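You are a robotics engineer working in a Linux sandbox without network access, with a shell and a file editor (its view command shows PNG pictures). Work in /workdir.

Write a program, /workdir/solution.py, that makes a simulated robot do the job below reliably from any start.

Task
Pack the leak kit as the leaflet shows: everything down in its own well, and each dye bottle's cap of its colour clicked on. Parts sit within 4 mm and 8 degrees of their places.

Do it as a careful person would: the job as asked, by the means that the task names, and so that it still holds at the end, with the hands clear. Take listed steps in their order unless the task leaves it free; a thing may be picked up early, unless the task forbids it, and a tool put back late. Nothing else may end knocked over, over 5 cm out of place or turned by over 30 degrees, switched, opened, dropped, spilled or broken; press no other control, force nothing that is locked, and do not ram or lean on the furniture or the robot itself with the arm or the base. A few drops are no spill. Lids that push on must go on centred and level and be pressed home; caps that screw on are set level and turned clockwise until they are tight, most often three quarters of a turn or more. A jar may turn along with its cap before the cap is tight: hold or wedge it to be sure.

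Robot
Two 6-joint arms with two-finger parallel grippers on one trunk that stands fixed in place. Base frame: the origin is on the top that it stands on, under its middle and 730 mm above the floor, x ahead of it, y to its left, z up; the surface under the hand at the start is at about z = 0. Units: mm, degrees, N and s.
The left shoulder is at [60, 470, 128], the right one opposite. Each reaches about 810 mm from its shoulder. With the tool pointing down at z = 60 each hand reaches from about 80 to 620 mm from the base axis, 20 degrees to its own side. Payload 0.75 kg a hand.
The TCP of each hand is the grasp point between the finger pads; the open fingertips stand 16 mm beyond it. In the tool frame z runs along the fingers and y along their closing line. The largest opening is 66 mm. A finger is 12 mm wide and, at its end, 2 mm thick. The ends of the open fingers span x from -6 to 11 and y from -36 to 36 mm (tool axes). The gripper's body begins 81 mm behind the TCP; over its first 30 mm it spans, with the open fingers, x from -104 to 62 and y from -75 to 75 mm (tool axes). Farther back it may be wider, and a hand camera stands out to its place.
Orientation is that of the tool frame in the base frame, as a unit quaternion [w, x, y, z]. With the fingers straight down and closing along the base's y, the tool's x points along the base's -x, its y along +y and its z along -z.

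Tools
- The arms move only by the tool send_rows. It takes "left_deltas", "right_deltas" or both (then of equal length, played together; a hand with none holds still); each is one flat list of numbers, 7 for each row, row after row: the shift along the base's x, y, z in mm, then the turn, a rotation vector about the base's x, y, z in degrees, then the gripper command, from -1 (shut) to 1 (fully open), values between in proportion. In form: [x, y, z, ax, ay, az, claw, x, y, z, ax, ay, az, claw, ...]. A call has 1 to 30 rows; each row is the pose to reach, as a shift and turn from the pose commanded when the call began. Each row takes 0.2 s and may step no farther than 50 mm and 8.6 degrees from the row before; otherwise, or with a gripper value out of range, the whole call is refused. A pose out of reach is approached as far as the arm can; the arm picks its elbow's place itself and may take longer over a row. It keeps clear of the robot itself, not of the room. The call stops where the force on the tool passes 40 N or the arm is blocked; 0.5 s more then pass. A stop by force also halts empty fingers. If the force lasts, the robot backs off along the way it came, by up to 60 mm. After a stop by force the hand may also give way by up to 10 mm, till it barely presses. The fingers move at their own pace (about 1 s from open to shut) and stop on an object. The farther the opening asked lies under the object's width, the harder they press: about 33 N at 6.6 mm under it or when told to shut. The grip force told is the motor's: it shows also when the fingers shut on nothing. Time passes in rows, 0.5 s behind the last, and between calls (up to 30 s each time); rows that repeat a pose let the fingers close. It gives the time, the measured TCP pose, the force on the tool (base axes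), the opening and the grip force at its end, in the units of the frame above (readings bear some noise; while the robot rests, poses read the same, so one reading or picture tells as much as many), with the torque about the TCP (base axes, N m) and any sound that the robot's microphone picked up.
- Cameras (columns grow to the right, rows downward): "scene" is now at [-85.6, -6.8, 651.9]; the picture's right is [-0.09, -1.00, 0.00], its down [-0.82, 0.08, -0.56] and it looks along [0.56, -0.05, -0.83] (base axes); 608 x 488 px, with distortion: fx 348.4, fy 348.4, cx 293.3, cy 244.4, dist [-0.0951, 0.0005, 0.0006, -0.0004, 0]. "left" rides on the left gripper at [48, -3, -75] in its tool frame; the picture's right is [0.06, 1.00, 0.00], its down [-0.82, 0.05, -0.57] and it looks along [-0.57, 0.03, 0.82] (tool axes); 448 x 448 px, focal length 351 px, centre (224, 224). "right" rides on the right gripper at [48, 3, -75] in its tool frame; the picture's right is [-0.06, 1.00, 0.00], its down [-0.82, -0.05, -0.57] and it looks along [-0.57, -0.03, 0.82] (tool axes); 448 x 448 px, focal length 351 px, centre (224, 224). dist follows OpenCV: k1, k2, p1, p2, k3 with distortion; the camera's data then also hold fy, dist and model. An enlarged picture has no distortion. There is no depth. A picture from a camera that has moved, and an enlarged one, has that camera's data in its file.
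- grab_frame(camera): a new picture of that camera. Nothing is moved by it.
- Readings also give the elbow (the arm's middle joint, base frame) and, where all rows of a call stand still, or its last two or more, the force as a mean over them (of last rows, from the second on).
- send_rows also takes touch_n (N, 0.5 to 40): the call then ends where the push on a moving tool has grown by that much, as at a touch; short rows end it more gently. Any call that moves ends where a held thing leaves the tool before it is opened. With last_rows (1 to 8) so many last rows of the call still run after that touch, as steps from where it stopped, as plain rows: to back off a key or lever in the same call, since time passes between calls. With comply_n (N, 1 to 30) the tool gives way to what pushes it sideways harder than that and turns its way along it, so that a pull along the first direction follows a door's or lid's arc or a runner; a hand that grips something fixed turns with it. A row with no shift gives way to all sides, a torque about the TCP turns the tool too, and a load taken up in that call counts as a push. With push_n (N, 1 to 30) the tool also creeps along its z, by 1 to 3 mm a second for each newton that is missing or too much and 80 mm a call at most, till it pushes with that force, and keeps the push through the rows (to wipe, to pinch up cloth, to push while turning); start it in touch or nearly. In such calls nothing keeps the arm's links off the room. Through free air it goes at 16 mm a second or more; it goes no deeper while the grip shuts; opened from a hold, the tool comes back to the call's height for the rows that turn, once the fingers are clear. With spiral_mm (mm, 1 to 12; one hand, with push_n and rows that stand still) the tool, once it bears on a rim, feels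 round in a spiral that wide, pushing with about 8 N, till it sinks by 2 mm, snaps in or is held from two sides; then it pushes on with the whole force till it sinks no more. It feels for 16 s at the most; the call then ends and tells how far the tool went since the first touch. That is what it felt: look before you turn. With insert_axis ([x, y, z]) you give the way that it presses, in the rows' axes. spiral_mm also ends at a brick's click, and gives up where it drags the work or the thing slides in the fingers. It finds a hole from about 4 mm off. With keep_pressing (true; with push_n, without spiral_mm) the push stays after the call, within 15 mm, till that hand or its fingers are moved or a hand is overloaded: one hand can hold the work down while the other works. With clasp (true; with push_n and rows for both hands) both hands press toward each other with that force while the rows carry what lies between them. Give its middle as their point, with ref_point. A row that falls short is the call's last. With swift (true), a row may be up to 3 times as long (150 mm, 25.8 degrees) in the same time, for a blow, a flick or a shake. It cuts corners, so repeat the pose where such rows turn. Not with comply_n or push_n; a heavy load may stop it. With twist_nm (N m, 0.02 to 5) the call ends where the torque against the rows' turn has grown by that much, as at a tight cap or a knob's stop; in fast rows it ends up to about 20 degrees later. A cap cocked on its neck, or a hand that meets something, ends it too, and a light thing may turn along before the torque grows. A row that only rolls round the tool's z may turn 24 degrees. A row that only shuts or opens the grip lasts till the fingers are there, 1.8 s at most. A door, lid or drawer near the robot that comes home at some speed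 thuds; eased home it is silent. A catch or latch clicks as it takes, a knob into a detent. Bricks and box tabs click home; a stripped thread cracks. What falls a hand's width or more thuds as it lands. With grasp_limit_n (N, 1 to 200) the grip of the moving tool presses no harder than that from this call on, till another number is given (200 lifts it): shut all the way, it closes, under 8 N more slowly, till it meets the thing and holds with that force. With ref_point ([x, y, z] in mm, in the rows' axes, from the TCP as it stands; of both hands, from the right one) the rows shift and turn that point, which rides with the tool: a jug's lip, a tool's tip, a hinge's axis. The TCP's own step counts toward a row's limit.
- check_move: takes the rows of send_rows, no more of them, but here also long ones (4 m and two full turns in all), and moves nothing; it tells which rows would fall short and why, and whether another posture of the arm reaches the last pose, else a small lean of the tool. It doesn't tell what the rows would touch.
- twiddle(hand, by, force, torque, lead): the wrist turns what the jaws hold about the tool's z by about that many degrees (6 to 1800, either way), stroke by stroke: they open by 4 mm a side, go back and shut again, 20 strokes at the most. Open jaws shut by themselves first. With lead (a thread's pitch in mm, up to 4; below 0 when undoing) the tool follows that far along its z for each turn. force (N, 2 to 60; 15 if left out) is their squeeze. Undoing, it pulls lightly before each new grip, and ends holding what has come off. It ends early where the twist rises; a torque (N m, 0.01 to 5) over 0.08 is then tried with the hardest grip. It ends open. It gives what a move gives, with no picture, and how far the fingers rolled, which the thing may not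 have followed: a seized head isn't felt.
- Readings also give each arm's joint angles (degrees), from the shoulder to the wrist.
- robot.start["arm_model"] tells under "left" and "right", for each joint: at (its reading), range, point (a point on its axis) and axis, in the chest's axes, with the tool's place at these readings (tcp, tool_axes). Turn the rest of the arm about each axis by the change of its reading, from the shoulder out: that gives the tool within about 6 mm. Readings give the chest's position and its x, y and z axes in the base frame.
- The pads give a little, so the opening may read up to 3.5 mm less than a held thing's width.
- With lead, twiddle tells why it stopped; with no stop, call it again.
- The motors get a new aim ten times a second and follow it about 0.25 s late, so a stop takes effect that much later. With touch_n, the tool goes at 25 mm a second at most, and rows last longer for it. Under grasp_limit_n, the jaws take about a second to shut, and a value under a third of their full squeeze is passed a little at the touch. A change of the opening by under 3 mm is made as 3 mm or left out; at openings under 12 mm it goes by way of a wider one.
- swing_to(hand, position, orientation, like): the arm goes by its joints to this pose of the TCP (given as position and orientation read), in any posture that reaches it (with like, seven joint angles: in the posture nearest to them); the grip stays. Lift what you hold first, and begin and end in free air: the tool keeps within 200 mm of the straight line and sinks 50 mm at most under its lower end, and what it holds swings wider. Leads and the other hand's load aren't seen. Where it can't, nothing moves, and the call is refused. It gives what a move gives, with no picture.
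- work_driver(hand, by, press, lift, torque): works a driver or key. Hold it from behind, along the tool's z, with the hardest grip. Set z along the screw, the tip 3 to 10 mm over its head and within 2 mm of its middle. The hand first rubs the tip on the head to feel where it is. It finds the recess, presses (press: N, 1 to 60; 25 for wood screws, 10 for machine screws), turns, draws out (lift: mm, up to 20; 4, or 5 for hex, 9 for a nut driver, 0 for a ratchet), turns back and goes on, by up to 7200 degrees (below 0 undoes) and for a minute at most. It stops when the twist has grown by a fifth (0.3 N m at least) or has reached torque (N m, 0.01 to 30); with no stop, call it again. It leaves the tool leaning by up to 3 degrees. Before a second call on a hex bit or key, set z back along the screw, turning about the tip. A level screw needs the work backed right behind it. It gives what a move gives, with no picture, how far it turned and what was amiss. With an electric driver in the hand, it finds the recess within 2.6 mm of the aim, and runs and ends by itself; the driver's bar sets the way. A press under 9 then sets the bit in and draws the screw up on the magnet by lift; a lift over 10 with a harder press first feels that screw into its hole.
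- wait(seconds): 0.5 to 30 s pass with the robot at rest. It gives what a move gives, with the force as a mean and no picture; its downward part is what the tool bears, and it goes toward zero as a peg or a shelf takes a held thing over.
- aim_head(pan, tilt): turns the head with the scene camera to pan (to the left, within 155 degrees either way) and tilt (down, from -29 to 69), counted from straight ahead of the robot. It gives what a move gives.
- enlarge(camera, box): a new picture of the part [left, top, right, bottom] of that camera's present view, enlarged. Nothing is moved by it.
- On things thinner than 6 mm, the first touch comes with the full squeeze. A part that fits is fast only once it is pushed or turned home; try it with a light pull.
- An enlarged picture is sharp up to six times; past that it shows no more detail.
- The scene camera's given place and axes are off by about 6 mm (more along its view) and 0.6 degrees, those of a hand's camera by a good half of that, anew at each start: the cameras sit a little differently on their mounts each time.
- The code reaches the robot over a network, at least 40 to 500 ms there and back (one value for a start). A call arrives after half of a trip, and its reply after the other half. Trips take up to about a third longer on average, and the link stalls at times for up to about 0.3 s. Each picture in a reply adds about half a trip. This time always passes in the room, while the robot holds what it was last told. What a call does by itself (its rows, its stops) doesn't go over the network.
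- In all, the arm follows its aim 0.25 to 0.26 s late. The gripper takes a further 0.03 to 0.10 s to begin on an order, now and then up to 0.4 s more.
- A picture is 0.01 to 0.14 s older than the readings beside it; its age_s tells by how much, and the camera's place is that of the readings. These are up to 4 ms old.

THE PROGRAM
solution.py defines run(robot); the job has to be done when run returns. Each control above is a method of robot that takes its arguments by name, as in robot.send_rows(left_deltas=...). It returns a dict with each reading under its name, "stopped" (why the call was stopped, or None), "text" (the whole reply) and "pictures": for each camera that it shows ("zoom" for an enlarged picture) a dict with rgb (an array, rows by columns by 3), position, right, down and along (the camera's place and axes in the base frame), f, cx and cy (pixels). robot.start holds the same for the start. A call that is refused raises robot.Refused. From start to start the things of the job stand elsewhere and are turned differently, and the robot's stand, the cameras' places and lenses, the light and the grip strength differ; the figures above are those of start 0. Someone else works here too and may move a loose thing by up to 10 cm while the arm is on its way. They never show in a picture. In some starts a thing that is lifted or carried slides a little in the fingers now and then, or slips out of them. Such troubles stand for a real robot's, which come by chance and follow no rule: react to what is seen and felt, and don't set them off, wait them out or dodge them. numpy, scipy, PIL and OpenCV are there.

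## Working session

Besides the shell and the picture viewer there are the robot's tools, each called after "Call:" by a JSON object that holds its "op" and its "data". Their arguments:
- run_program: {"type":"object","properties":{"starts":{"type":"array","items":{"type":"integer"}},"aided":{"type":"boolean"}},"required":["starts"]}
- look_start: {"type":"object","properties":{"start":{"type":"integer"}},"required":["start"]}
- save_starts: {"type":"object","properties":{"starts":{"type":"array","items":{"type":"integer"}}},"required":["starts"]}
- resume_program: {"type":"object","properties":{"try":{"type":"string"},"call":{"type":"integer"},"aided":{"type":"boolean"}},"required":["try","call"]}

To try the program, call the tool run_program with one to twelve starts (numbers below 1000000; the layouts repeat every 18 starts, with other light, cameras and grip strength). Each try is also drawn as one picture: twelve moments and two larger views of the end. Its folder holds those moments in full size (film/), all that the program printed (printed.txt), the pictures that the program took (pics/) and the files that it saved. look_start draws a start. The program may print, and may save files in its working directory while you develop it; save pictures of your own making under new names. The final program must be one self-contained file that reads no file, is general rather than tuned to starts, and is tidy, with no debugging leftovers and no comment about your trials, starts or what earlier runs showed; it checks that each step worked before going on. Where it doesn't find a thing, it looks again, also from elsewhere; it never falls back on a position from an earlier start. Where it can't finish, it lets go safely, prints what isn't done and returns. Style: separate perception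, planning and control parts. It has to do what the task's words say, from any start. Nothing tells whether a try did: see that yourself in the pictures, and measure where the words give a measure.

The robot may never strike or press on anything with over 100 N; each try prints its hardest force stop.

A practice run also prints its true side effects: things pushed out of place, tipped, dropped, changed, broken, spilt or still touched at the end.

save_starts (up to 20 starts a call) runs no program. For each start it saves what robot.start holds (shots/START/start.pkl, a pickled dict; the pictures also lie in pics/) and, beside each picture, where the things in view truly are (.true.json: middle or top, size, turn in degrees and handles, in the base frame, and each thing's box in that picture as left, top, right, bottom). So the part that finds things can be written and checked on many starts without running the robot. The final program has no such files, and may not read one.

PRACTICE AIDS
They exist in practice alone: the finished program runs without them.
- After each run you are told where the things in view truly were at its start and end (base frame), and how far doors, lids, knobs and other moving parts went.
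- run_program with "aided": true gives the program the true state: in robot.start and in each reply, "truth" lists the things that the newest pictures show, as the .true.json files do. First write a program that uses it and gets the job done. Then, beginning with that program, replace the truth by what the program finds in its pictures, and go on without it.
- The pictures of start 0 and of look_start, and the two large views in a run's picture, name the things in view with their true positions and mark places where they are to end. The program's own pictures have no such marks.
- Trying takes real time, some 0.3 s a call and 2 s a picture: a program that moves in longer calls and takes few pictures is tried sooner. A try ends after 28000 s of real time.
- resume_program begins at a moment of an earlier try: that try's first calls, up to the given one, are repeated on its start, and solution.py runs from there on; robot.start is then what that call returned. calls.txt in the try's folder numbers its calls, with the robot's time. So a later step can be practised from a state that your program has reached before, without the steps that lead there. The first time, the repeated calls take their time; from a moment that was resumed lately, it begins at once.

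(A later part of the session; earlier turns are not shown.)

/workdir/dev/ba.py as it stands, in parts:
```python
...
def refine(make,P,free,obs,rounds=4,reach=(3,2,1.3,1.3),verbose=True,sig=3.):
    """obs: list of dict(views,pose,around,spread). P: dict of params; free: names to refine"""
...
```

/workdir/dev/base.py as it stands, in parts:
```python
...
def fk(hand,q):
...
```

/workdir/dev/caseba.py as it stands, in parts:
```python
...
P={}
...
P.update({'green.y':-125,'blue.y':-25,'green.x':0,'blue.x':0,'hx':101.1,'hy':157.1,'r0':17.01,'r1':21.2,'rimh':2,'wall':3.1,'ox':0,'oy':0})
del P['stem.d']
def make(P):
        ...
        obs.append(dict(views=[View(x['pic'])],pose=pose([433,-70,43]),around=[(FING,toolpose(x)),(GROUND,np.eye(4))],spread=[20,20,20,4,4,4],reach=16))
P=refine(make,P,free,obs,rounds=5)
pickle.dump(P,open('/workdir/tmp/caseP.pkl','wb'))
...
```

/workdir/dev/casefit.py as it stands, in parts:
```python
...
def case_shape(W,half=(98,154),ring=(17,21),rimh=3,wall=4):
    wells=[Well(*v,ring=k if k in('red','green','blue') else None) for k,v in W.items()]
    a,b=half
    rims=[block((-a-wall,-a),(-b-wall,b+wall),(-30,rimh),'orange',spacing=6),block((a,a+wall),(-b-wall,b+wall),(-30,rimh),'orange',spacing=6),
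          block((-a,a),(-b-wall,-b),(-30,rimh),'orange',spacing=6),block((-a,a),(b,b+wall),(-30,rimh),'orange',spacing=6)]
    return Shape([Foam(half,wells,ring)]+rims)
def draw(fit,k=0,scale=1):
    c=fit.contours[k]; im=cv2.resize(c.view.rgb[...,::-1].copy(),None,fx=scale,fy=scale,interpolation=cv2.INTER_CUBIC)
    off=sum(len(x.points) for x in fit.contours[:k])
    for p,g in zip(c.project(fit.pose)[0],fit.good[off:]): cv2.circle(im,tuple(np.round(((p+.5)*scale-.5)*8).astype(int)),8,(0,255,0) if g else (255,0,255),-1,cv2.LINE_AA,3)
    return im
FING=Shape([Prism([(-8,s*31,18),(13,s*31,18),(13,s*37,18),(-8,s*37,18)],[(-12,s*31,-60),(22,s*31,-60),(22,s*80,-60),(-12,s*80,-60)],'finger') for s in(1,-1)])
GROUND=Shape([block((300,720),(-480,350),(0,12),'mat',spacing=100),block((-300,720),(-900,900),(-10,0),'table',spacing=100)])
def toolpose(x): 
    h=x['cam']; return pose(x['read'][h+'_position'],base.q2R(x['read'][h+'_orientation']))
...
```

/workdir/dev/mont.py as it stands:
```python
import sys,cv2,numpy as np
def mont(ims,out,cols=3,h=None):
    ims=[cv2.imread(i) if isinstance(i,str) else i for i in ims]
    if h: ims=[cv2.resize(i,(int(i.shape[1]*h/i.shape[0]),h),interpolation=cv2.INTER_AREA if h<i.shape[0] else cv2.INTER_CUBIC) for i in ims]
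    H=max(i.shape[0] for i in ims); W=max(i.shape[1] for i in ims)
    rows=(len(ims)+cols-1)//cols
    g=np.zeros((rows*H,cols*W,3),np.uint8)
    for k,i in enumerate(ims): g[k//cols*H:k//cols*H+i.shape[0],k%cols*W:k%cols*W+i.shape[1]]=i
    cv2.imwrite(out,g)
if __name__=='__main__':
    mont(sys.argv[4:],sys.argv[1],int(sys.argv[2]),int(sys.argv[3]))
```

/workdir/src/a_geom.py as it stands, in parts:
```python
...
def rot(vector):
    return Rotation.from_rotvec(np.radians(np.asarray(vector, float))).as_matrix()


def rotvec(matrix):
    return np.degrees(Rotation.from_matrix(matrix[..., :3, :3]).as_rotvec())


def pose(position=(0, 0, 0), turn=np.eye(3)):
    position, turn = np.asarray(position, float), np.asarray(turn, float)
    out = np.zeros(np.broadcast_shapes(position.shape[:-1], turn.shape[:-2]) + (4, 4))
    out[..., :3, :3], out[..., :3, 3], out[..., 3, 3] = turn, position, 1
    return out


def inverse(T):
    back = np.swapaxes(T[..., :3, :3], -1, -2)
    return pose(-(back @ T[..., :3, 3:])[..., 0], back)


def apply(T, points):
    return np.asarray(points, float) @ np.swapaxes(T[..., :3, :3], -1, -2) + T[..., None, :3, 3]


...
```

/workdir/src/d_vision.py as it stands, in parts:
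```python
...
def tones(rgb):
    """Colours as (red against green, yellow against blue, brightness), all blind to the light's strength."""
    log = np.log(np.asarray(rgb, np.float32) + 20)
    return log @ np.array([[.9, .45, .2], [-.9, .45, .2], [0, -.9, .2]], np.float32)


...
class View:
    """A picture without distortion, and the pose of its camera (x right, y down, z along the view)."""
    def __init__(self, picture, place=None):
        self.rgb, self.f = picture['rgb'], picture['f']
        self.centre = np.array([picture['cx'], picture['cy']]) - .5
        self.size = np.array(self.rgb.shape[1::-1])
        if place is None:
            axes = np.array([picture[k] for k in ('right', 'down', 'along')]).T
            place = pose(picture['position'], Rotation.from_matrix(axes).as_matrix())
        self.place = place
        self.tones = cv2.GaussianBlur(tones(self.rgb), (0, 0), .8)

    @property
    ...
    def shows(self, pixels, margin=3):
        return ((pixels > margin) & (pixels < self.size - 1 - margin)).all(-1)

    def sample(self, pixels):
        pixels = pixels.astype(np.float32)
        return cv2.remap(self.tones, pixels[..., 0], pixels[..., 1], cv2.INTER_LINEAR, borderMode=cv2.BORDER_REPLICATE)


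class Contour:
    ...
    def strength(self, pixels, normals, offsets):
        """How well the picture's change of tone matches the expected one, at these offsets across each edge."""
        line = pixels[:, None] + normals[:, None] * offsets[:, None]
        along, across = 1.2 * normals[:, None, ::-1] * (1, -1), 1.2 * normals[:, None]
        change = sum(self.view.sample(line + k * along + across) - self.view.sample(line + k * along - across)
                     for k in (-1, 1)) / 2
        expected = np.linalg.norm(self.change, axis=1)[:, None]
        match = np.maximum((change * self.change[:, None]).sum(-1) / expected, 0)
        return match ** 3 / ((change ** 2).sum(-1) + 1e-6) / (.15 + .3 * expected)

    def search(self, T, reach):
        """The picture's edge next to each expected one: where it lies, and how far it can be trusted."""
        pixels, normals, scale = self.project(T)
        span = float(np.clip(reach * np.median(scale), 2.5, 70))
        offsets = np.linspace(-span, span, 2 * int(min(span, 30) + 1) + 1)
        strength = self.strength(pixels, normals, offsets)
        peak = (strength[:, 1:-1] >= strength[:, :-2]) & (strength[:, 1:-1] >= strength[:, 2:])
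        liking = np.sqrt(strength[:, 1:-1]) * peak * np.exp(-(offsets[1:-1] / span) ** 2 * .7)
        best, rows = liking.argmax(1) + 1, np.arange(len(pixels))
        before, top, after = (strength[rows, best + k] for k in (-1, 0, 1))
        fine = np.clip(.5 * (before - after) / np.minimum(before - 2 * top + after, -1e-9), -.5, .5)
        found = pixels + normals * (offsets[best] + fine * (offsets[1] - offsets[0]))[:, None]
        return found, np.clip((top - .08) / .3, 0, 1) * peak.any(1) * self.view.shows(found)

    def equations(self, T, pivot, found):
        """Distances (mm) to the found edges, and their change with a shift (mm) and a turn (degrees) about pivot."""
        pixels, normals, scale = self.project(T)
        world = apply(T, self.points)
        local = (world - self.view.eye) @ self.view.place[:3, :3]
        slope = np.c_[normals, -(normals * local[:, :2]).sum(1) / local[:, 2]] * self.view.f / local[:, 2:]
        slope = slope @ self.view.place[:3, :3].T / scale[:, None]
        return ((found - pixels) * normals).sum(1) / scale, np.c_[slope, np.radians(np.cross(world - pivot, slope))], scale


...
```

```bash
cd /workdir; python3 - <<'EOF'
s=open('src/d_vision.py').read()
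s=s.replace("""        self.tones = cv2.GaussianBlur(tones(self.rgb), (0, 0), .8)
""","""        self.smooth = cv2.GaussianBlur(self.rgb.astype(np.float32), (0, 0), .7)
        self.tones = tones(self.smooth)
""")
s=s.replace("""    def sample(self, pixels):
        pixels = pixels.astype(np.float32)
        return cv2.remap(self.tones, pixels[..., 0], pixels[..., 1], cv2.INTER_LINEAR, borderMode=cv2.BORDER_REPLICATE)
""","""
def sample(image, pixels):
    pixels = pixels.astype(np.float32)
    return cv2.remap(image, pixels[..., 0], pixels[..., 1], cv2.INTER_LINEAR, borderMode=cv2.BORDER_REPLICATE)
""")
s=s.replace("""sum(self.view.sample(line + k * along + across) - self.view.sample(line + k * along - across)
                     for k in (-1, 1)) / 2""","""sum(sample(self.view.tones, line + k * along + across) - sample(self.view.tones, line + k * along - across)
                     for k in (-1, 1)) / 2""")
a=s.index("        before, top, after = ("); b=s.index("    def equations")
s=s[:a]+"""        found = pixels + normals * offsets[best][:, None]
        close = np.linspace(-2.5, 2.5, 11)
        for _ in range(2):
            colours = sample(self.view.smooth, found[:, None] + normals[:, None] * close[:, None])
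            rise = np.maximum((np.diff(colours, axis=1) * (colours[:, -2] - colours[:, 1])[:, None]).sum(-1), 0) ** 2
            found = found + normals * (rise @ (close[1:] - .25) / (rise.sum(1) + 1e-6))[:, None]
        return found, np.clip((strength[rows, best] - .08) / .3, 0, 1) * peak.any(1) * self.view.shows(found)

"""+s[b:]
open('src/d_vision.py','w').write(s)
s=open('dev/caseba.py').read()
s=s.replace("del P['stem.d']","P=pickle.load(open('/workdir/tmp/caseP.pkl','rb'))").replace("rounds=5","rounds=4,reach=(1.3,)")
open('dev/caseba.py','w').write(s)
EOF
timeout 550 python3 dev/caseba.py
```

```text
round 0 q 0.821 min 0.60 med err 0.199 max step 0.92
round 1 q 0.858 min 0.74 med err 0.121 max step 0.33
round 2 q 0.862 min 0.74 med err 0.106 max step 0.34
round 3 q 0.867 min 0.75 med err 0.105 max step 0.27
b52.x=-65.19 b52.y=-117.00 b52.d=15.86 b52.r=26.97 b42.x=-65.22 b42.y=-51.10 b42.d=15.87 b42.r=22.01 b34.x=-65.29 b34.y=4.87 b34.d=15.88 b34.r=18.03 b27.x=-65.33 b27.y=52.91 b27.d=15.86 b27.r=14.53 bell.x=-65.36 bell.y=114.96 bell.d=13.78 bell.r=24.05 green.d=20.02 green.r=14.97 red.x=-0.00 red.y=-74.99 red.d=19.99 red.r=15.00 blue.d=19.95 blue.r=15.01 gauge.x=-0.28 gauge.y=32.98 gauge.d=12.81 gauge.r=27.02 stem.x=-0.25 stem.y=65.37 stem.a=8.46 pack.x=-0.30 pack.y=122.99 pack.d=15.54 pack.a=22.09 pack.b=15.13 torch.x=59.71 torch.y=-84.91 torch.d=10.57 torch.a=13.16 torch.b=53.73 lrod.x=46.72 lrod.y=70.04 lrod.d=5.52 lrod.a=8.16 lrod.b=67.41 srod.x=76.72 srod.y=70.02 srod.d=5.55 srod.a=8.18 srod.b=45.42 hx=104.89 hy=157.74 r0=17.05 r1=21.24 rimh=3.77 wall=1.31
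```

View /workdir/tmp/b.png

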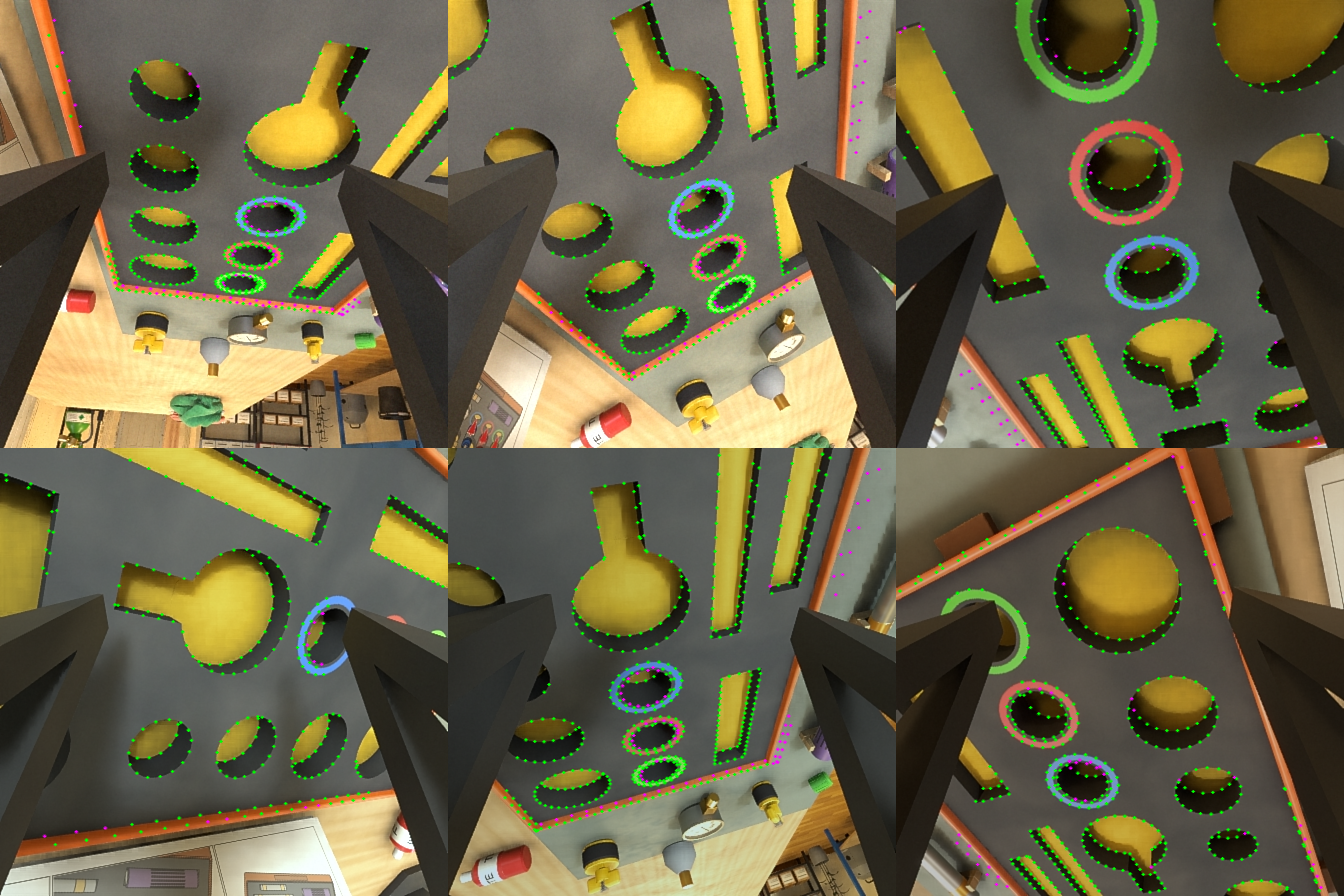

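```bash
cd /workdir; cat > dev/caseba2.py <<'EOF'
exec(open('/workdir/dev/casefit.py').read().split("if __name__")[0]); exec(open('/workdir/dev/ba.py').read())
W1=dict(b52=(-65,-117,27,16),b42=(-65,-51,22,16),b34=(-65,5,18,16),b27=(-65,53,14.5,16),bell=(-65,115,24,14),
 green=(0,-125,15,20),red=(0,-75,15,20),blue=(0,-25,15,20),gauge=(0,33,27,13),stem=(0,65.4,(8.4,20),13),pack=(0,123,(22,15),15.6),
 torch=(60,-85,(13.1,53.6),10.7),lrod=(47,70,(8.1,67.3),5.7),srod=(77,70,(8.1,45.3),5.7))
P=dict(ox=-2,oy=0,hx=100.1,hy=157.1,r0=17.05,r1=21.2,rimh=3,wall=3.1)
def make(P):
    W={k:(v[0]-P['ox'],v[1]-P['oy'],*v[2:]) for k,v in W1.items()}
    return case_shape(W,(P['hx'],P['hy']),(P['r0'],P['r1']),P['rimh'],P['wall'])
if __name__=='__main__':
    obs=[]
    for r in (0,18):
        for x in [x for x in pickle.load(open(f'/workdir/runs/008_start{r}/log.pkl','rb'))['log'] if x['tag']=='cal'][r//18::2]:
            obs.append(dict(views=[View(x['pic'])],pose=pose([433,-70,43]),around=[(FING,toolpose(x)),(GROUND,np.eye(4))],spread=[20,20,20,4,4,4],reach=16))
    P=refine(make,P,list(P),obs,rounds=7,reach=(4.5,4.5,3,2,1.3))
    mont([draw(o['fit']) for o in obs[::11]],'/workdir/tmp/b.png',3)
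    S=make(P); out={}
    for r in (0,18,36):
        D=pickle.load(open(f'/workdir/runs/008_start{r}/log.pkl','rb')); rec=[]
        for x in D['log']:
            v=View(x['pic']); hand=x['cam']!='scene'
            f=Fit([v],S,pose([433,-70,43]),([(FING,toolpose(x))] if hand else [])+[(GROUND,np.eye(4))],[20,20,20,4,4,4],reach=16)
            f=Fit([v],S,f.pose,([(FING,toolpose(x))] if hand else [])+[(GROUND,np.eye(4))],[20,20,20,4,4,4],reach=3)
            if not hand: print(r,f.quality,f.pose[:3,3],rotvec(f.pose)); continue
            rec.append(dict(h=x['cam'],tag=x['tag'],quality=f.quality,case_in_cam=inverse(v.place)@f.pose,mount=inverse(toolpose(x))@v.place,**{k:D['moves'][x['k']][k] for k in('q','qc','F','T')},k=x['k'],prev=D['moves'][x['k']-1]['qc']))
        out[r]=rec; print(r,np.percentile([x['quality'] for x in rec],[0,5,50]))
    pickle.dump(out,open('/workdir/tmp/cal.pkl','wb'))
EOF
timeout 550 python3 dev/caseba2.py
```

```text
round 0 q 0.833 min 0.70 med err 0.145 max step 1.41
round 1 q 0.874 min 0.75 med err 0.142 max step 0.58
round 2 q 0.883 min 0.75 med err 0.145 max step 0.35
round 3 q 0.889 min 0.76 med err 0.141 max step 0.39
round 4 q 0.893 min 0.78 med err 0.137 max step 0.35
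round 5 q 0.900 min 0.79 med err 0.133 max step 0.27
round 6 q 0.905 min 0.80 med err 0.133 max step 0.16
ox=-3.45 oy=-0.31? hx=98.48 hy=155.05 r0=17.04 r1=21.26 rimh=3.86 wall=3.86
0 0.8800505050505051 [433.04 -70.13  40.45] [ 0.25  0.33 -0.09]
0 0.8554360812425329 [432.42 -70.13  41.12] [ 0.3   0.35 -0.06]
0 [0.83 0.84 0.91]
18 0.8786666666666667 [433.02 -72.83  41.05] [ 0.02  0.01 -0.43]
18 0.8586698337292161 [432.43 -72.82  41.77] [ 0.05  0.09 -0.41]
18 [0.81 0.82 0.91]
36 0.926657263751763 [441.08 -70.63  42.49] [-0.48 -0.31  0.75]
36 0.8610451306413301 [440.31 -70.45  43.32] [-0.38 -0.24  0.79]
36 [0.14 0.76 0.86]
```

```bash
cd /workdir; cat > dev/armfit.py <<'EOF'
import sys,pickle; sys.path.insert(0,'/workdir/dev')
exec(open('/workdir/src/a_geom.py').read())
import base
from scipy.optimize import least_squares
np.set_printoptions(precision=2,suppress=True,linewidth=200)
cal=pickle.load(open('/workdir/tmp/cal.pkl','rb'))
C=pose([433,-70,42])
def FK(h,q):
    p,R,_=base.fk(h,q); return pose(p,R)
def grav(h,q):
    def U(q):
        p,R,(sh,el,wr)=base.fk(h,q)
        return 9.81e-3*(.8*(sh[2]+el[2]*2)/3+.75*(el[2]+wr[2])/2+.75*(wr+R@[-12,0,75])[2])
    return np.array([(U(q+1e-3*e)-U(q))/np.radians(1e-3) for e in np.eye(6)])
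def model(x,h,P):
    q=x['q']+P.get('off',0)+P.get('k',np.zeros(6))*x['g']+P.get('b',np.zeros(6))*x['dir']+P.get('gain',np.zeros(6))*(x['q']-x['qm'])/100
    m=P.get('mount',np.zeros(6)); b=P.get('base',np.zeros(6))
    T=FK(h,q)
    T=pose(b[:3],rot(b[3:]))@T
    return T@x['M']@pose(m[:3],rot(m[3:]))
def resid(v,names,X_,h,prior=True):
    P={n:v[6*i:6*i+6] for i,n in enumerate(names)}; r=[]
    for x in X_:
        T=model(x,h,P); Tt=C@inverse(x['case_in_cam'])
        pt=[0,0,95.]
        r.append(np.r_[apply(T,[pt])[0]-apply(Tt,[pt])[0],3*rotvec(T@inverse(Tt))])
    return np.r_[np.ravel(r),v*.03] if prior else np.array(r)/[1,1,1,3,3,3]
if __name__=='__main__':
  for r in cal:
    for h in('left','right'):
        X_=[x for x in cal[r] if x['h']==h and x['tag']=='cal' and x['quality']>.7]
        Ms=np.array([x['mount'] for x in X_]); M=pose(Ms[:,:3,3].mean(0),Rotation.from_matrix(Ms[:,:3,:3]).mean().as_matrix())
        qm=np.mean([x['q'] for x in X_],0)
        for x in X_: x['g']=grav(h,x['q']); x['dir']=np.sign(x['qc']-x['prev']); x['M']=M; x['qm']=qm
        print(r,h,len(X_),'mount',M[:3,3],'raw mean',resid(np.zeros(0),[],X_,h,False).mean(0),'sd',resid(np.zeros(0),[],X_,h,False).std(0))
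        for names in (['off','mount'],['off','mount','k'],['off','mount','k','b'],['off','mount','k','b','gain'],['off','mount','k','b','base']):
            s=least_squares(resid,np.zeros(6*len(names)),args=(names,X_,h),max_nfev=8)
            print('   ',names[-1],'rms',np.sqrt((resid(s.x,names,X_,h,False)**2).mean(0)))
            if names[-1] in('b',) or (r==0 and len(names)==5):
                for i,n in enumerate(names): print('         ',n,s.x[6*i:6*i+6])
EOF
timeout 550 python3 dev/armfit.py
```

```text
0 left 32 mount [ 47.91  -3.21 -75.26] raw mean [ 2.91  3.88 -0.33 -0.97  2.72  3.91] sd [0.77 1.14 1.39 0.48 0.66 0.25]
    mount rms [0.33 0.47 0.53 0.1  0.13 0.07]
    k rms [0.28 0.47 0.43 0.13 0.1  0.07]
    b rms [0.29 0.45 0.42 0.13 0.1  0.07]
          off [ 0.88 -1.02  0.45 -1.5  -0.95 -1.89]
          mount [ 0.65 -2.08  2.44  0.08 -0.61  1.21]
          k [ 0.   -0.05 -0.08 -0.28  0.13 -0.07]
          b [ 0.01 -0.01 -0.01  0.    0.03 -0.01]
    gain rms [0.28 0.39 0.43 0.12 0.11 0.07]
          off [ 0.88 -0.68  0.56 -1.5  -0.93 -1.88]
          mount [ 0.64 -2.2   2.61  0.09 -0.61  1.21]
          k [ 0.    0.   -0.06 -0.07  0.29 -0.63]
          b [ 0.01 -0.    0.01 -0.    0.02 -0.  ]
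          gain [ 0.28 -0.06 -0.47 -0.12 -0.3  -0.02]
    base rms [0.28 0.24 0.42 0.07 0.06 0.05]
          off [ 0.96  0.41 -0.06 -1.44 -1.16 -2.2 ]
          mount [ 0.9  -2.45  3.05  0.09 -0.63  1.32]
          k [-0.    0.01 -0.09 -0.31 -0.2   0.2 ]
          b [ 0.    0.   -0.   -0.01  0.03 -0.  ]
          base [-0.41 -1.75  6.33 -0.36 -0.16  0.5 ]
0 right 32 mount [ 47.78   2.99 -74.18] raw mean [-0.42  0.32 -0.64  3.19  1.37 -1.  ] sd [2.68 3.78 2.15 0.37 0.6  0.68]
    mount rms [0.97 0.62 0.65 0.14 0.16 0.12]
    k rms [0.86 0.55 0.43 0.16 0.18 0.08]
    b rms [0.8  0.55 0.4  0.15 0.18 0.09]
          off [ 1.22  1.2  -0.42 -3.68  1.85  0.93]
          mount [ 0.96 -3.08 -3.04  0.07  0.03  0.18]
          k [ 0.    0.05  0.28  0.68  0.32 -2.72]
          b [-0.02  0.04  0.06 -0.02 -0.   -0.02]
    gain rms [0.41 0.32 0.43 0.14 0.14 0.13]
          off [ 1.22  0.21 -2.03 -3.67  1.86  0.91]
          mount [ 0.91 -3.01 -3.06  0.02  0.    0.2 ]
          k [ 0.   -0.11 -0.17 -0.02  0.01 -3.85]
          b [ 0.02  0.02  0.01  0.03 -0.01 -0.04]
          gain [-0.99 -0.4   1.28 -0.08  0.81 -0.02]
    base rms [0.26 0.24 0.26 0.08 0.06 0.05]
          off [ 0.89 -0.72 -0.04 -3.78  1.37  0.97]
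          mount [ 1.   -3.75 -1.67  0.1  -0.01  0.16]
          k [-0.   -0.02 -0.06 -0.1  -0.05 -0.14]
          b [ 0.02 -0.    0.01  0.01  0.   -0.  ]
          base [-0.44  2.76 -0.42 -0.28  0.42  0.34]
18 left 32 mount [ 47.78  -2.52 -74.52] raw mean [ 3.53  4.57  0.51 -1.06  2.6   4.27] sd [1.36 1.02 1.24 0.7  0.87 0.33]
    mount rms [0.39 0.44 0.44 0.08 0.13 0.09]
    k rms [0.34 0.44 0.37 0.1  0.1  0.09]
    b rms [0.35 0.43 0.36 0.1  0.1  0.09]
          off [ 0.88 -0.88  0.49 -1.49 -0.87 -1.95]
          mount [ 0.33 -1.42  4.09 -0.22 -1.19  1.21]
          k [-0.   -0.03 -0.06 -0.43  0.32  0.31]
          b [ 0.01  0.   -0.    0.01  0.    0.02]
    gain rms [0.32 0.35 0.38 0.1  0.1  0.09]
    base rms [0.3  0.22 0.36 0.06 0.06 0.06]
18 right 32 mount [ 48.08   2.98 -74.05] raw mean [ 0.71 -0.33 -1.62  3.18  1.38 -1.1 ] sd [2.81 2.24 2.61 0.37 0.65 0.71]
    mount rms [0.94 0.67 0.66 0.15 0.17 0.14]
    k rms [0.8  0.58 0.43 0.18 0.17 0.08]
    b rms [0.71 0.57 0.42 0.17 0.17 0.09]
          off [ 1.22  1.18  0.   -3.69  1.86  1.15]
          mount [ 1.51  2.83 -1.37 -0.12  0.05 -0.12]
          k [-0.    0.04  0.42  0.7   0.39 -4.78]
          b [-0.03  0.04  0.07 -0.02  0.04 -0.01]
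    gain rms [0.38 0.4  0.49 0.15 0.14 0.13]
    base rms [0.22 0.3  0.31 0.1  0.07 0.06]
36 left 31 mount [ 47.64  -3.08 -75.08] raw mean [ 4.97 -0.99 -7.49 -1.05  2.72  4.11] sd [2.78 3.96 2.26 0.53 0.7  0.26]
    mount rms [0.33 0.47 0.54 0.12 0.14 0.07]
    k rms [0.3  0.46 0.42 0.14 0.11 0.07]
    b rms [0.31 0.43 0.4  0.13 0.11 0.07]
          off [ 0.85 -1.09  0.18 -1.47 -0.9  -1.24]
          mount [-1.22 -1.29 -7.16  0.13 -1.15  1.93]
          k [ 0.   -0.06 -0.14 -0.41  0.05  0.27]
          b [ 0.02 -0.01 -0.    0.01  0.03  0.01]
    gain rms [0.31 0.36 0.38 0.12 0.12 0.07]
    base rms [0.32 0.21 0.39 0.1  0.08 0.06]
36 right 32 mount [ 47.87   3.05 -74.31] raw mean [-0.61  0.19 -0.5   3.07  1.28 -0.73] sd [2.38 3.25 2.15 0.41 0.63 0.7 ]
    mount rms [1.04 0.64 0.72 0.14 0.17 0.13]
    k rms [0.91 0.55 0.52 0.15 0.2  0.09]
    b rms [0.81 0.55 0.49 0.15 0.19 0.11]
          off [ 1.17  1.32 -0.47 -3.61  1.83  0.98]
          mount [ 0.8  -2.16 -2.86  0.   -0.15  0.29]
          k [ 0.    0.06  0.28  0.73  0.43 -2.92]
          b [-0.03  0.04  0.07 -0.01  0.01 -0.02]
    gain rms [0.52 0.37 0.46 0.14 0.16 0.14]
    base rms [0.27 0.29 0.33 0.09 0.09 0.06]
```

```bash
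cd /workdir
cat > dev/lagfit.py <<'EOF'
exec(open('/workdir/dev/armfit.py').read().split("if __name__")[0])
def jac(h,q):
    T=FK(h,q); J=np.zeros((6,6))
    for j in range(6):
        T2=FK(h,q+1e-3*np.eye(6)[j]); J[:3,j]=(T2[:3,3]-T[:3,3])/np.radians(1e-3)/1000; J[3:,j]=rotvec(T2@inverse(T))/1e-3
    return J
for r in (0,18,36):
  M=pickle.load(open(f'/workdir/runs/008_start{r}/log.pkl','rb'))['moves']
  for h in('left','right'):
    m=[x for x in M if x['h']==h]; R=[]
    for a,b in zip(m,m[1:]):
        if b['tag']!='big': continue
        R.append((b['q']-b['qc'],b['qc']-a['qc'],grav(h,b['q']),jac(h,b['q']).T@np.r_[b['F'],b['T']],b['qc']))
    e,dq,g,tau,q=(np.array(x) for x in zip(*R))
    print(r,h)
    for j in range(6):
        ok=np.abs(dq[:,j])>2.5; s=np.sign(dq[ok,j])
        A=np.c_[np.ones(ok.sum()),s]; c=np.linalg.lstsq(A,e[ok,j],rcond=None)[0]
        A2=np.c_[g[ok,j],s,s*np.abs(g[ok,j])]; c2=np.linalg.lstsq(A2,e[ok,j],rcond=None)[0]
        B=np.c_[e[:,j],g[:,j]]; k=np.linalg.lstsq(B,tau[:,j],rcond=None)[0]
        print('  j',j,'mean,dir',c,'rms %.2f'%np.std(e[ok,j]-A@c),'| g,dir,dir*g',c2,'rms %.2f'%np.std(e[ok,j]-A2@c2),'g %.1f..%.1f'%(g[:,j].min(),g[:,j].max()),'| Nm/deg, g',k,'rms %.2f'%np.std(tau[:,j]-B@k))
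    if r==0:
        o=np.argsort(q[:,2])[:5]; print(np.c_[q[o,2],e[o],np.sign(dq[o])])
EOF
python3 dev/lagfit.py
```

```text
0 left
  j 0 mean,dir [ 0.03 -0.16] rms 0.05 | g,dir,dir*g [ 7.93e+08 -1.53e-01 -7.93e+08] rms 0.05 g -0.0..0.0 | Nm/deg, g [-5.32e-02 -1.65e+09] rms 0.31
  j 1 mean,dir [ 1.56 -1.16] rms 0.20 | g,dir,dir*g [-0.21 -0.15 -0.14] rms 0.13 g -8.7..-6.5 | Nm/deg, g [-0.21 -0.08] rms 0.51
  j 2 mean,dir [ 0.38 -0.47] rms 0.26 | g,dir,dir*g [-0.11 -0.92  0.13] rms 0.26 g -3.6..-3.2 | Nm/deg, g [2.32 0.19] rms 0.61
  j 3 mean,dir [-0.04 -0.2 ] rms 0.16 | g,dir,dir*g [-1.8  -0.24  1.6 ] rms 0.14 g -0.2..0.2 | Nm/deg, g [-0.01 -0.15] rms 0.10
  j 4 mean,dir [ 0.08 -0.34] rms 0.23 | g,dir,dir*g [-0.37 -0.31 -0.04] rms 0.23 g -0.3..0.0 | Nm/deg, g [-0.67 -0.52] rms 1.02
  j 5 mean,dir [ 0.02 -0.18] rms 0.16 | g,dir,dir*g [-0.28 -0.19  0.19] rms 0.16 g -0.1..0.1 | Nm/deg, g [0.02 0.14] rms 0.02
[[35.06  0.23  0.56  0.64  0.02  0.04  0.25 -1.    1.   -1.   -1.    1.   -1.  ]
 [35.97 -0.13  0.18  1.33 -0.01 -0.57 -0.17  1.    1.   -1.   -1.    1.    1.  ]
 [36.73  0.22  0.33  1.17 -0.24 -0.41 -0.25 -1.    1.   -1.    1.    1.    1.  ]
 [36.75 -0.2   0.33  0.85  0.13 -0.17 -0.06  1.    1.   -1.   -1.    1.    1.  ]
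 [42.77  0.14  0.29  1.13  0.09 -0.34  0.28 -1.    1.   -1.    1.    1.   -1.  ]]
0 right
  j 0 mean,dir [ 0.02 -0.17] rms 0.09 | g,dir,dir*g [ 6.51e+08 -1.51e-01 -5.77e+08] rms 0.09 g -0.0..0.0 | Nm/deg, g [ 4.92e-01 -8.09e+08] rms 0.27
  j 1 mean,dir [ 1.39 -1.09] rms 0.18 | g,dir,dir*g [-0.22 -0.59 -0.1 ] rms 0.09 g -8.6..-4.5 | Nm/deg, g [ 0.04 -0.02] rms 0.41
  j 2 mean,dir [ 0.23 -0.39] rms 0.20 | g,dir,dir*g [-0.07 -0.69  0.09] rms 0.19 g -3.6..-3.0 | Nm/deg, g [2.34 0.14] rms 0.45
  j 3 mean,dir [-0.04 -0.18] rms 0.23 | g,dir,dir*g [-1.57  0.03 -1.65] rms 0.18 g -0.2..0.1 | Nm/deg, g [-0.02  0.12] rms 0.10
  j 4 mean,dir [ 0.15 -0.15] rms 0.15 | g,dir,dir*g [-1.11 -0.16  0.38] rms 0.14 g -0.3..0.1 | Nm/deg, g [-1.37 -1.36] rms 0.74
  j 5 mean,dir [ 0.04 -0.23] rms 0.23 | g,dir,dir*g [ 0.29 -0.17 -2.36] rms 0.23 g -0.0..0.1 | Nm/deg, g [0.03 0.13] rms 0.02
[[43.35  0.18  0.29  1.05 -0.04  0.   -0.24 -1.    1.   -1.    1.   -1.    1.  ]
 [54.41 -0.29  0.35  0.49  0.44  0.19 -0.32  1.    1.   -1.   -1.   -1.    1.  ]
 [57.58  0.06  1.82  0.62  0.03 -0.15 -0.43 -1.   -1.   -1.   -1.    1.    1.  ]
 [58.03 -0.18  0.36  0.37  0.19  0.03  0.16  1.    1.   -1.   -1.    1.   -1.  ]
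 [59.23 -0.14  0.36  0.77 -0.16  0.24  0.38  1.    1.   -1.    1.   -1.   -1.  ]]
18 left
  j 0 mean,dir [ 0.02 -0.13] rms 0.08 | g,dir,dir*g [-2.45e+08 -1.29e-01 -2.45e+08] rms 0.07 g -0.0..0.0 | Nm/deg, g [ 1.04e-01 -2.11e+08] rms 0.37
  j 1 mean,dir [ 1.55 -1.2 ] rms 0.17 | g,dir,dir*g [-0.2  -0.81 -0.06] rms 0.12 g -8.7..-6.5 | Nm/deg, g [-0.03 -0.02] rms 0.64
  j 2 mean,dir [ 0.43 -0.56] rms 0.24 | g,dir,dir*g [-0.12  0.3  -0.25] rms 0.23 g -3.6..-3.3 | Nm/deg, g [1.76 0.19] rms 0.75
  j 3 mean,dir [-0.03 -0.18] rms 0.20 | g,dir,dir*g [-0.5  -0.05 -1.31] rms 0.16 g -0.2..0.2 | Nm/deg, g [-0.09  0.02] rms 0.09
  j 4 mean,dir [ 0.   -0.29] rms 0.26 | g,dir,dir*g [ 0.01 -0.28 -0.08] rms 0.26 g -0.3..0.0 | Nm/deg, g [-1.41 -0.37] rms 0.87
  j 5 mean,dir [-0.03 -0.24] rms 0.16 | g,dir,dir*g [-1.13 -0.13 -4.65] rms 0.15 g -0.1..0.1 | Nm/deg, g [0.03 0.17] rms 0.03
18 right
  j 0 mean,dir [ 0.   -0.15] rms 0.08 | g,dir,dir*g [ 7.64e+08 -1.48e-01  1.18e+08] rms 0.08 g -0.0..0.0 | Nm/deg, g [-3.20e-01 -2.12e+08] rms 0.34
  j 1 mean,dir [ 1.36 -1.12] rms 0.22 | g,dir,dir*g [-0.21 -0.79 -0.07] rms 0.16 g -8.6..-4.5 | Nm/deg, g [-0.01 -0.04] rms 0.39
  j 2 mean,dir [ 0.27 -0.44] rms 0.26 | g,dir,dir*g [-0.08  0.67 -0.33] rms 0.26 g -3.6..-3.0 | Nm/deg, g [1.89 0.14] rms 0.68
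  j 3 mean,dir [-0.   -0.19] rms 0.19 | g,dir,dir*g [-1.33 -0.14  0.27] rms 0.16 g -0.2..0.1 | Nm/deg, g [-0.06 -0.27] rms 0.10
  j 4 mean,dir [ 0.11 -0.26] rms 0.27 | g,dir,dir*g [-0.58 -0.11 -0.78] rms 0.26 g -0.3..0.1 | Nm/deg, g [-0.64 -0.3 ] rms 0.76
  j 5 mean,dir [-0.03 -0.21] rms 0.22 | g,dir,dir*g [-1.61 -0.23 -0.03] rms 0.22 g -0.0..0.1 | Nm/deg, g [0.02 0.21] rms 0.03
36 left
  j 0 mean,dir [ 0.01 -0.15] rms 0.07 | g,dir,dir*g [ 1.05e+09 -1.44e-01  1.09e+07] rms 0.06 g -0.0..0.0 | Nm/deg, g [-2.48e-01 -3.03e+09] rms 0.33
  j 1 mean,dir [ 1.58 -1.14] rms 0.19 | g,dir,dir*g [-0.2  -0.74 -0.06] rms 0.14 g -8.7..-6.5 | Nm/deg, g [-0.13 -0.05] rms 0.55
  j 2 mean,dir [ 0.36 -0.42] rms 0.28 | g,dir,dir*g [-0.1  -2.95  0.73] rms 0.27 g -3.6..-3.3 | Nm/deg, g [2.24 0.19] rms 0.77
  j 3 mean,dir [ 0.01 -0.16] rms 0.22 | g,dir,dir*g [-0.42 -0.04 -1.23] rms 0.19 g -0.2..0.2 | Nm/deg, g [0.12 0.15] rms 0.10
  j 4 mean,dir [ 0.06 -0.29] rms 0.25 | g,dir,dir*g [-0.18 -0.18 -0.52] rms 0.24 g -0.3..0.0 | Nm/deg, g [-0.79 -0.48] rms 1.04
  j 5 mean,dir [-0.08 -0.24] rms 0.19 | g,dir,dir*g [-2.58 -0.24 -1.98] rms 0.19 g -0.1..0.1 | Nm/deg, g [0.01 0.34] rms 0.03
36 right
  j 0 mean,dir [ 0.03 -0.19] rms 0.08 | g,dir,dir*g [-3.77e+08 -1.92e-01 -1.52e+08] rms 0.08 g -0.0..0.0 | Nm/deg, g [1.53e-01 3.14e+09] rms 0.33
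  j 1 mean,dir [ 1.41 -1.07] rms 0.22 | g,dir,dir*g [-0.22 -0.66 -0.08] rms 0.12 g -8.6..-4.5 | Nm/deg, g [-0.02 -0.05] rms 0.39
  j 2 mean,dir [ 0.24 -0.38] rms 0.21 | g,dir,dir*g [-0.07 -0.65  0.08] rms 0.21 g -3.6..-3.0 | Nm/deg, g [2.13 0.12] rms 0.67
  j 3 mean,dir [-0.02 -0.21] rms 0.15 | g,dir,dir*g [-0.86 -0.12 -0.53] rms 0.14 g -0.2..0.1 | Nm/deg, g [0.1  0.51] rms 0.09
  j 4 mean,dir [ 0.12 -0.23] rms 0.21 | g,dir,dir*g [-0.67 -0.19 -0.1 ] rms 0.21 g -0.3..0.1 | Nm/deg, g [-0.26  0.13] rms 0.77
  j 5 mean,dir [ 0.   -0.25] rms 0.21 | g,dir,dir*g [-1.35 -0.27  0.65] rms 0.21 g -0.0..0.1 | Nm/deg, g [0.02 0.3 ] rms 0.02
```

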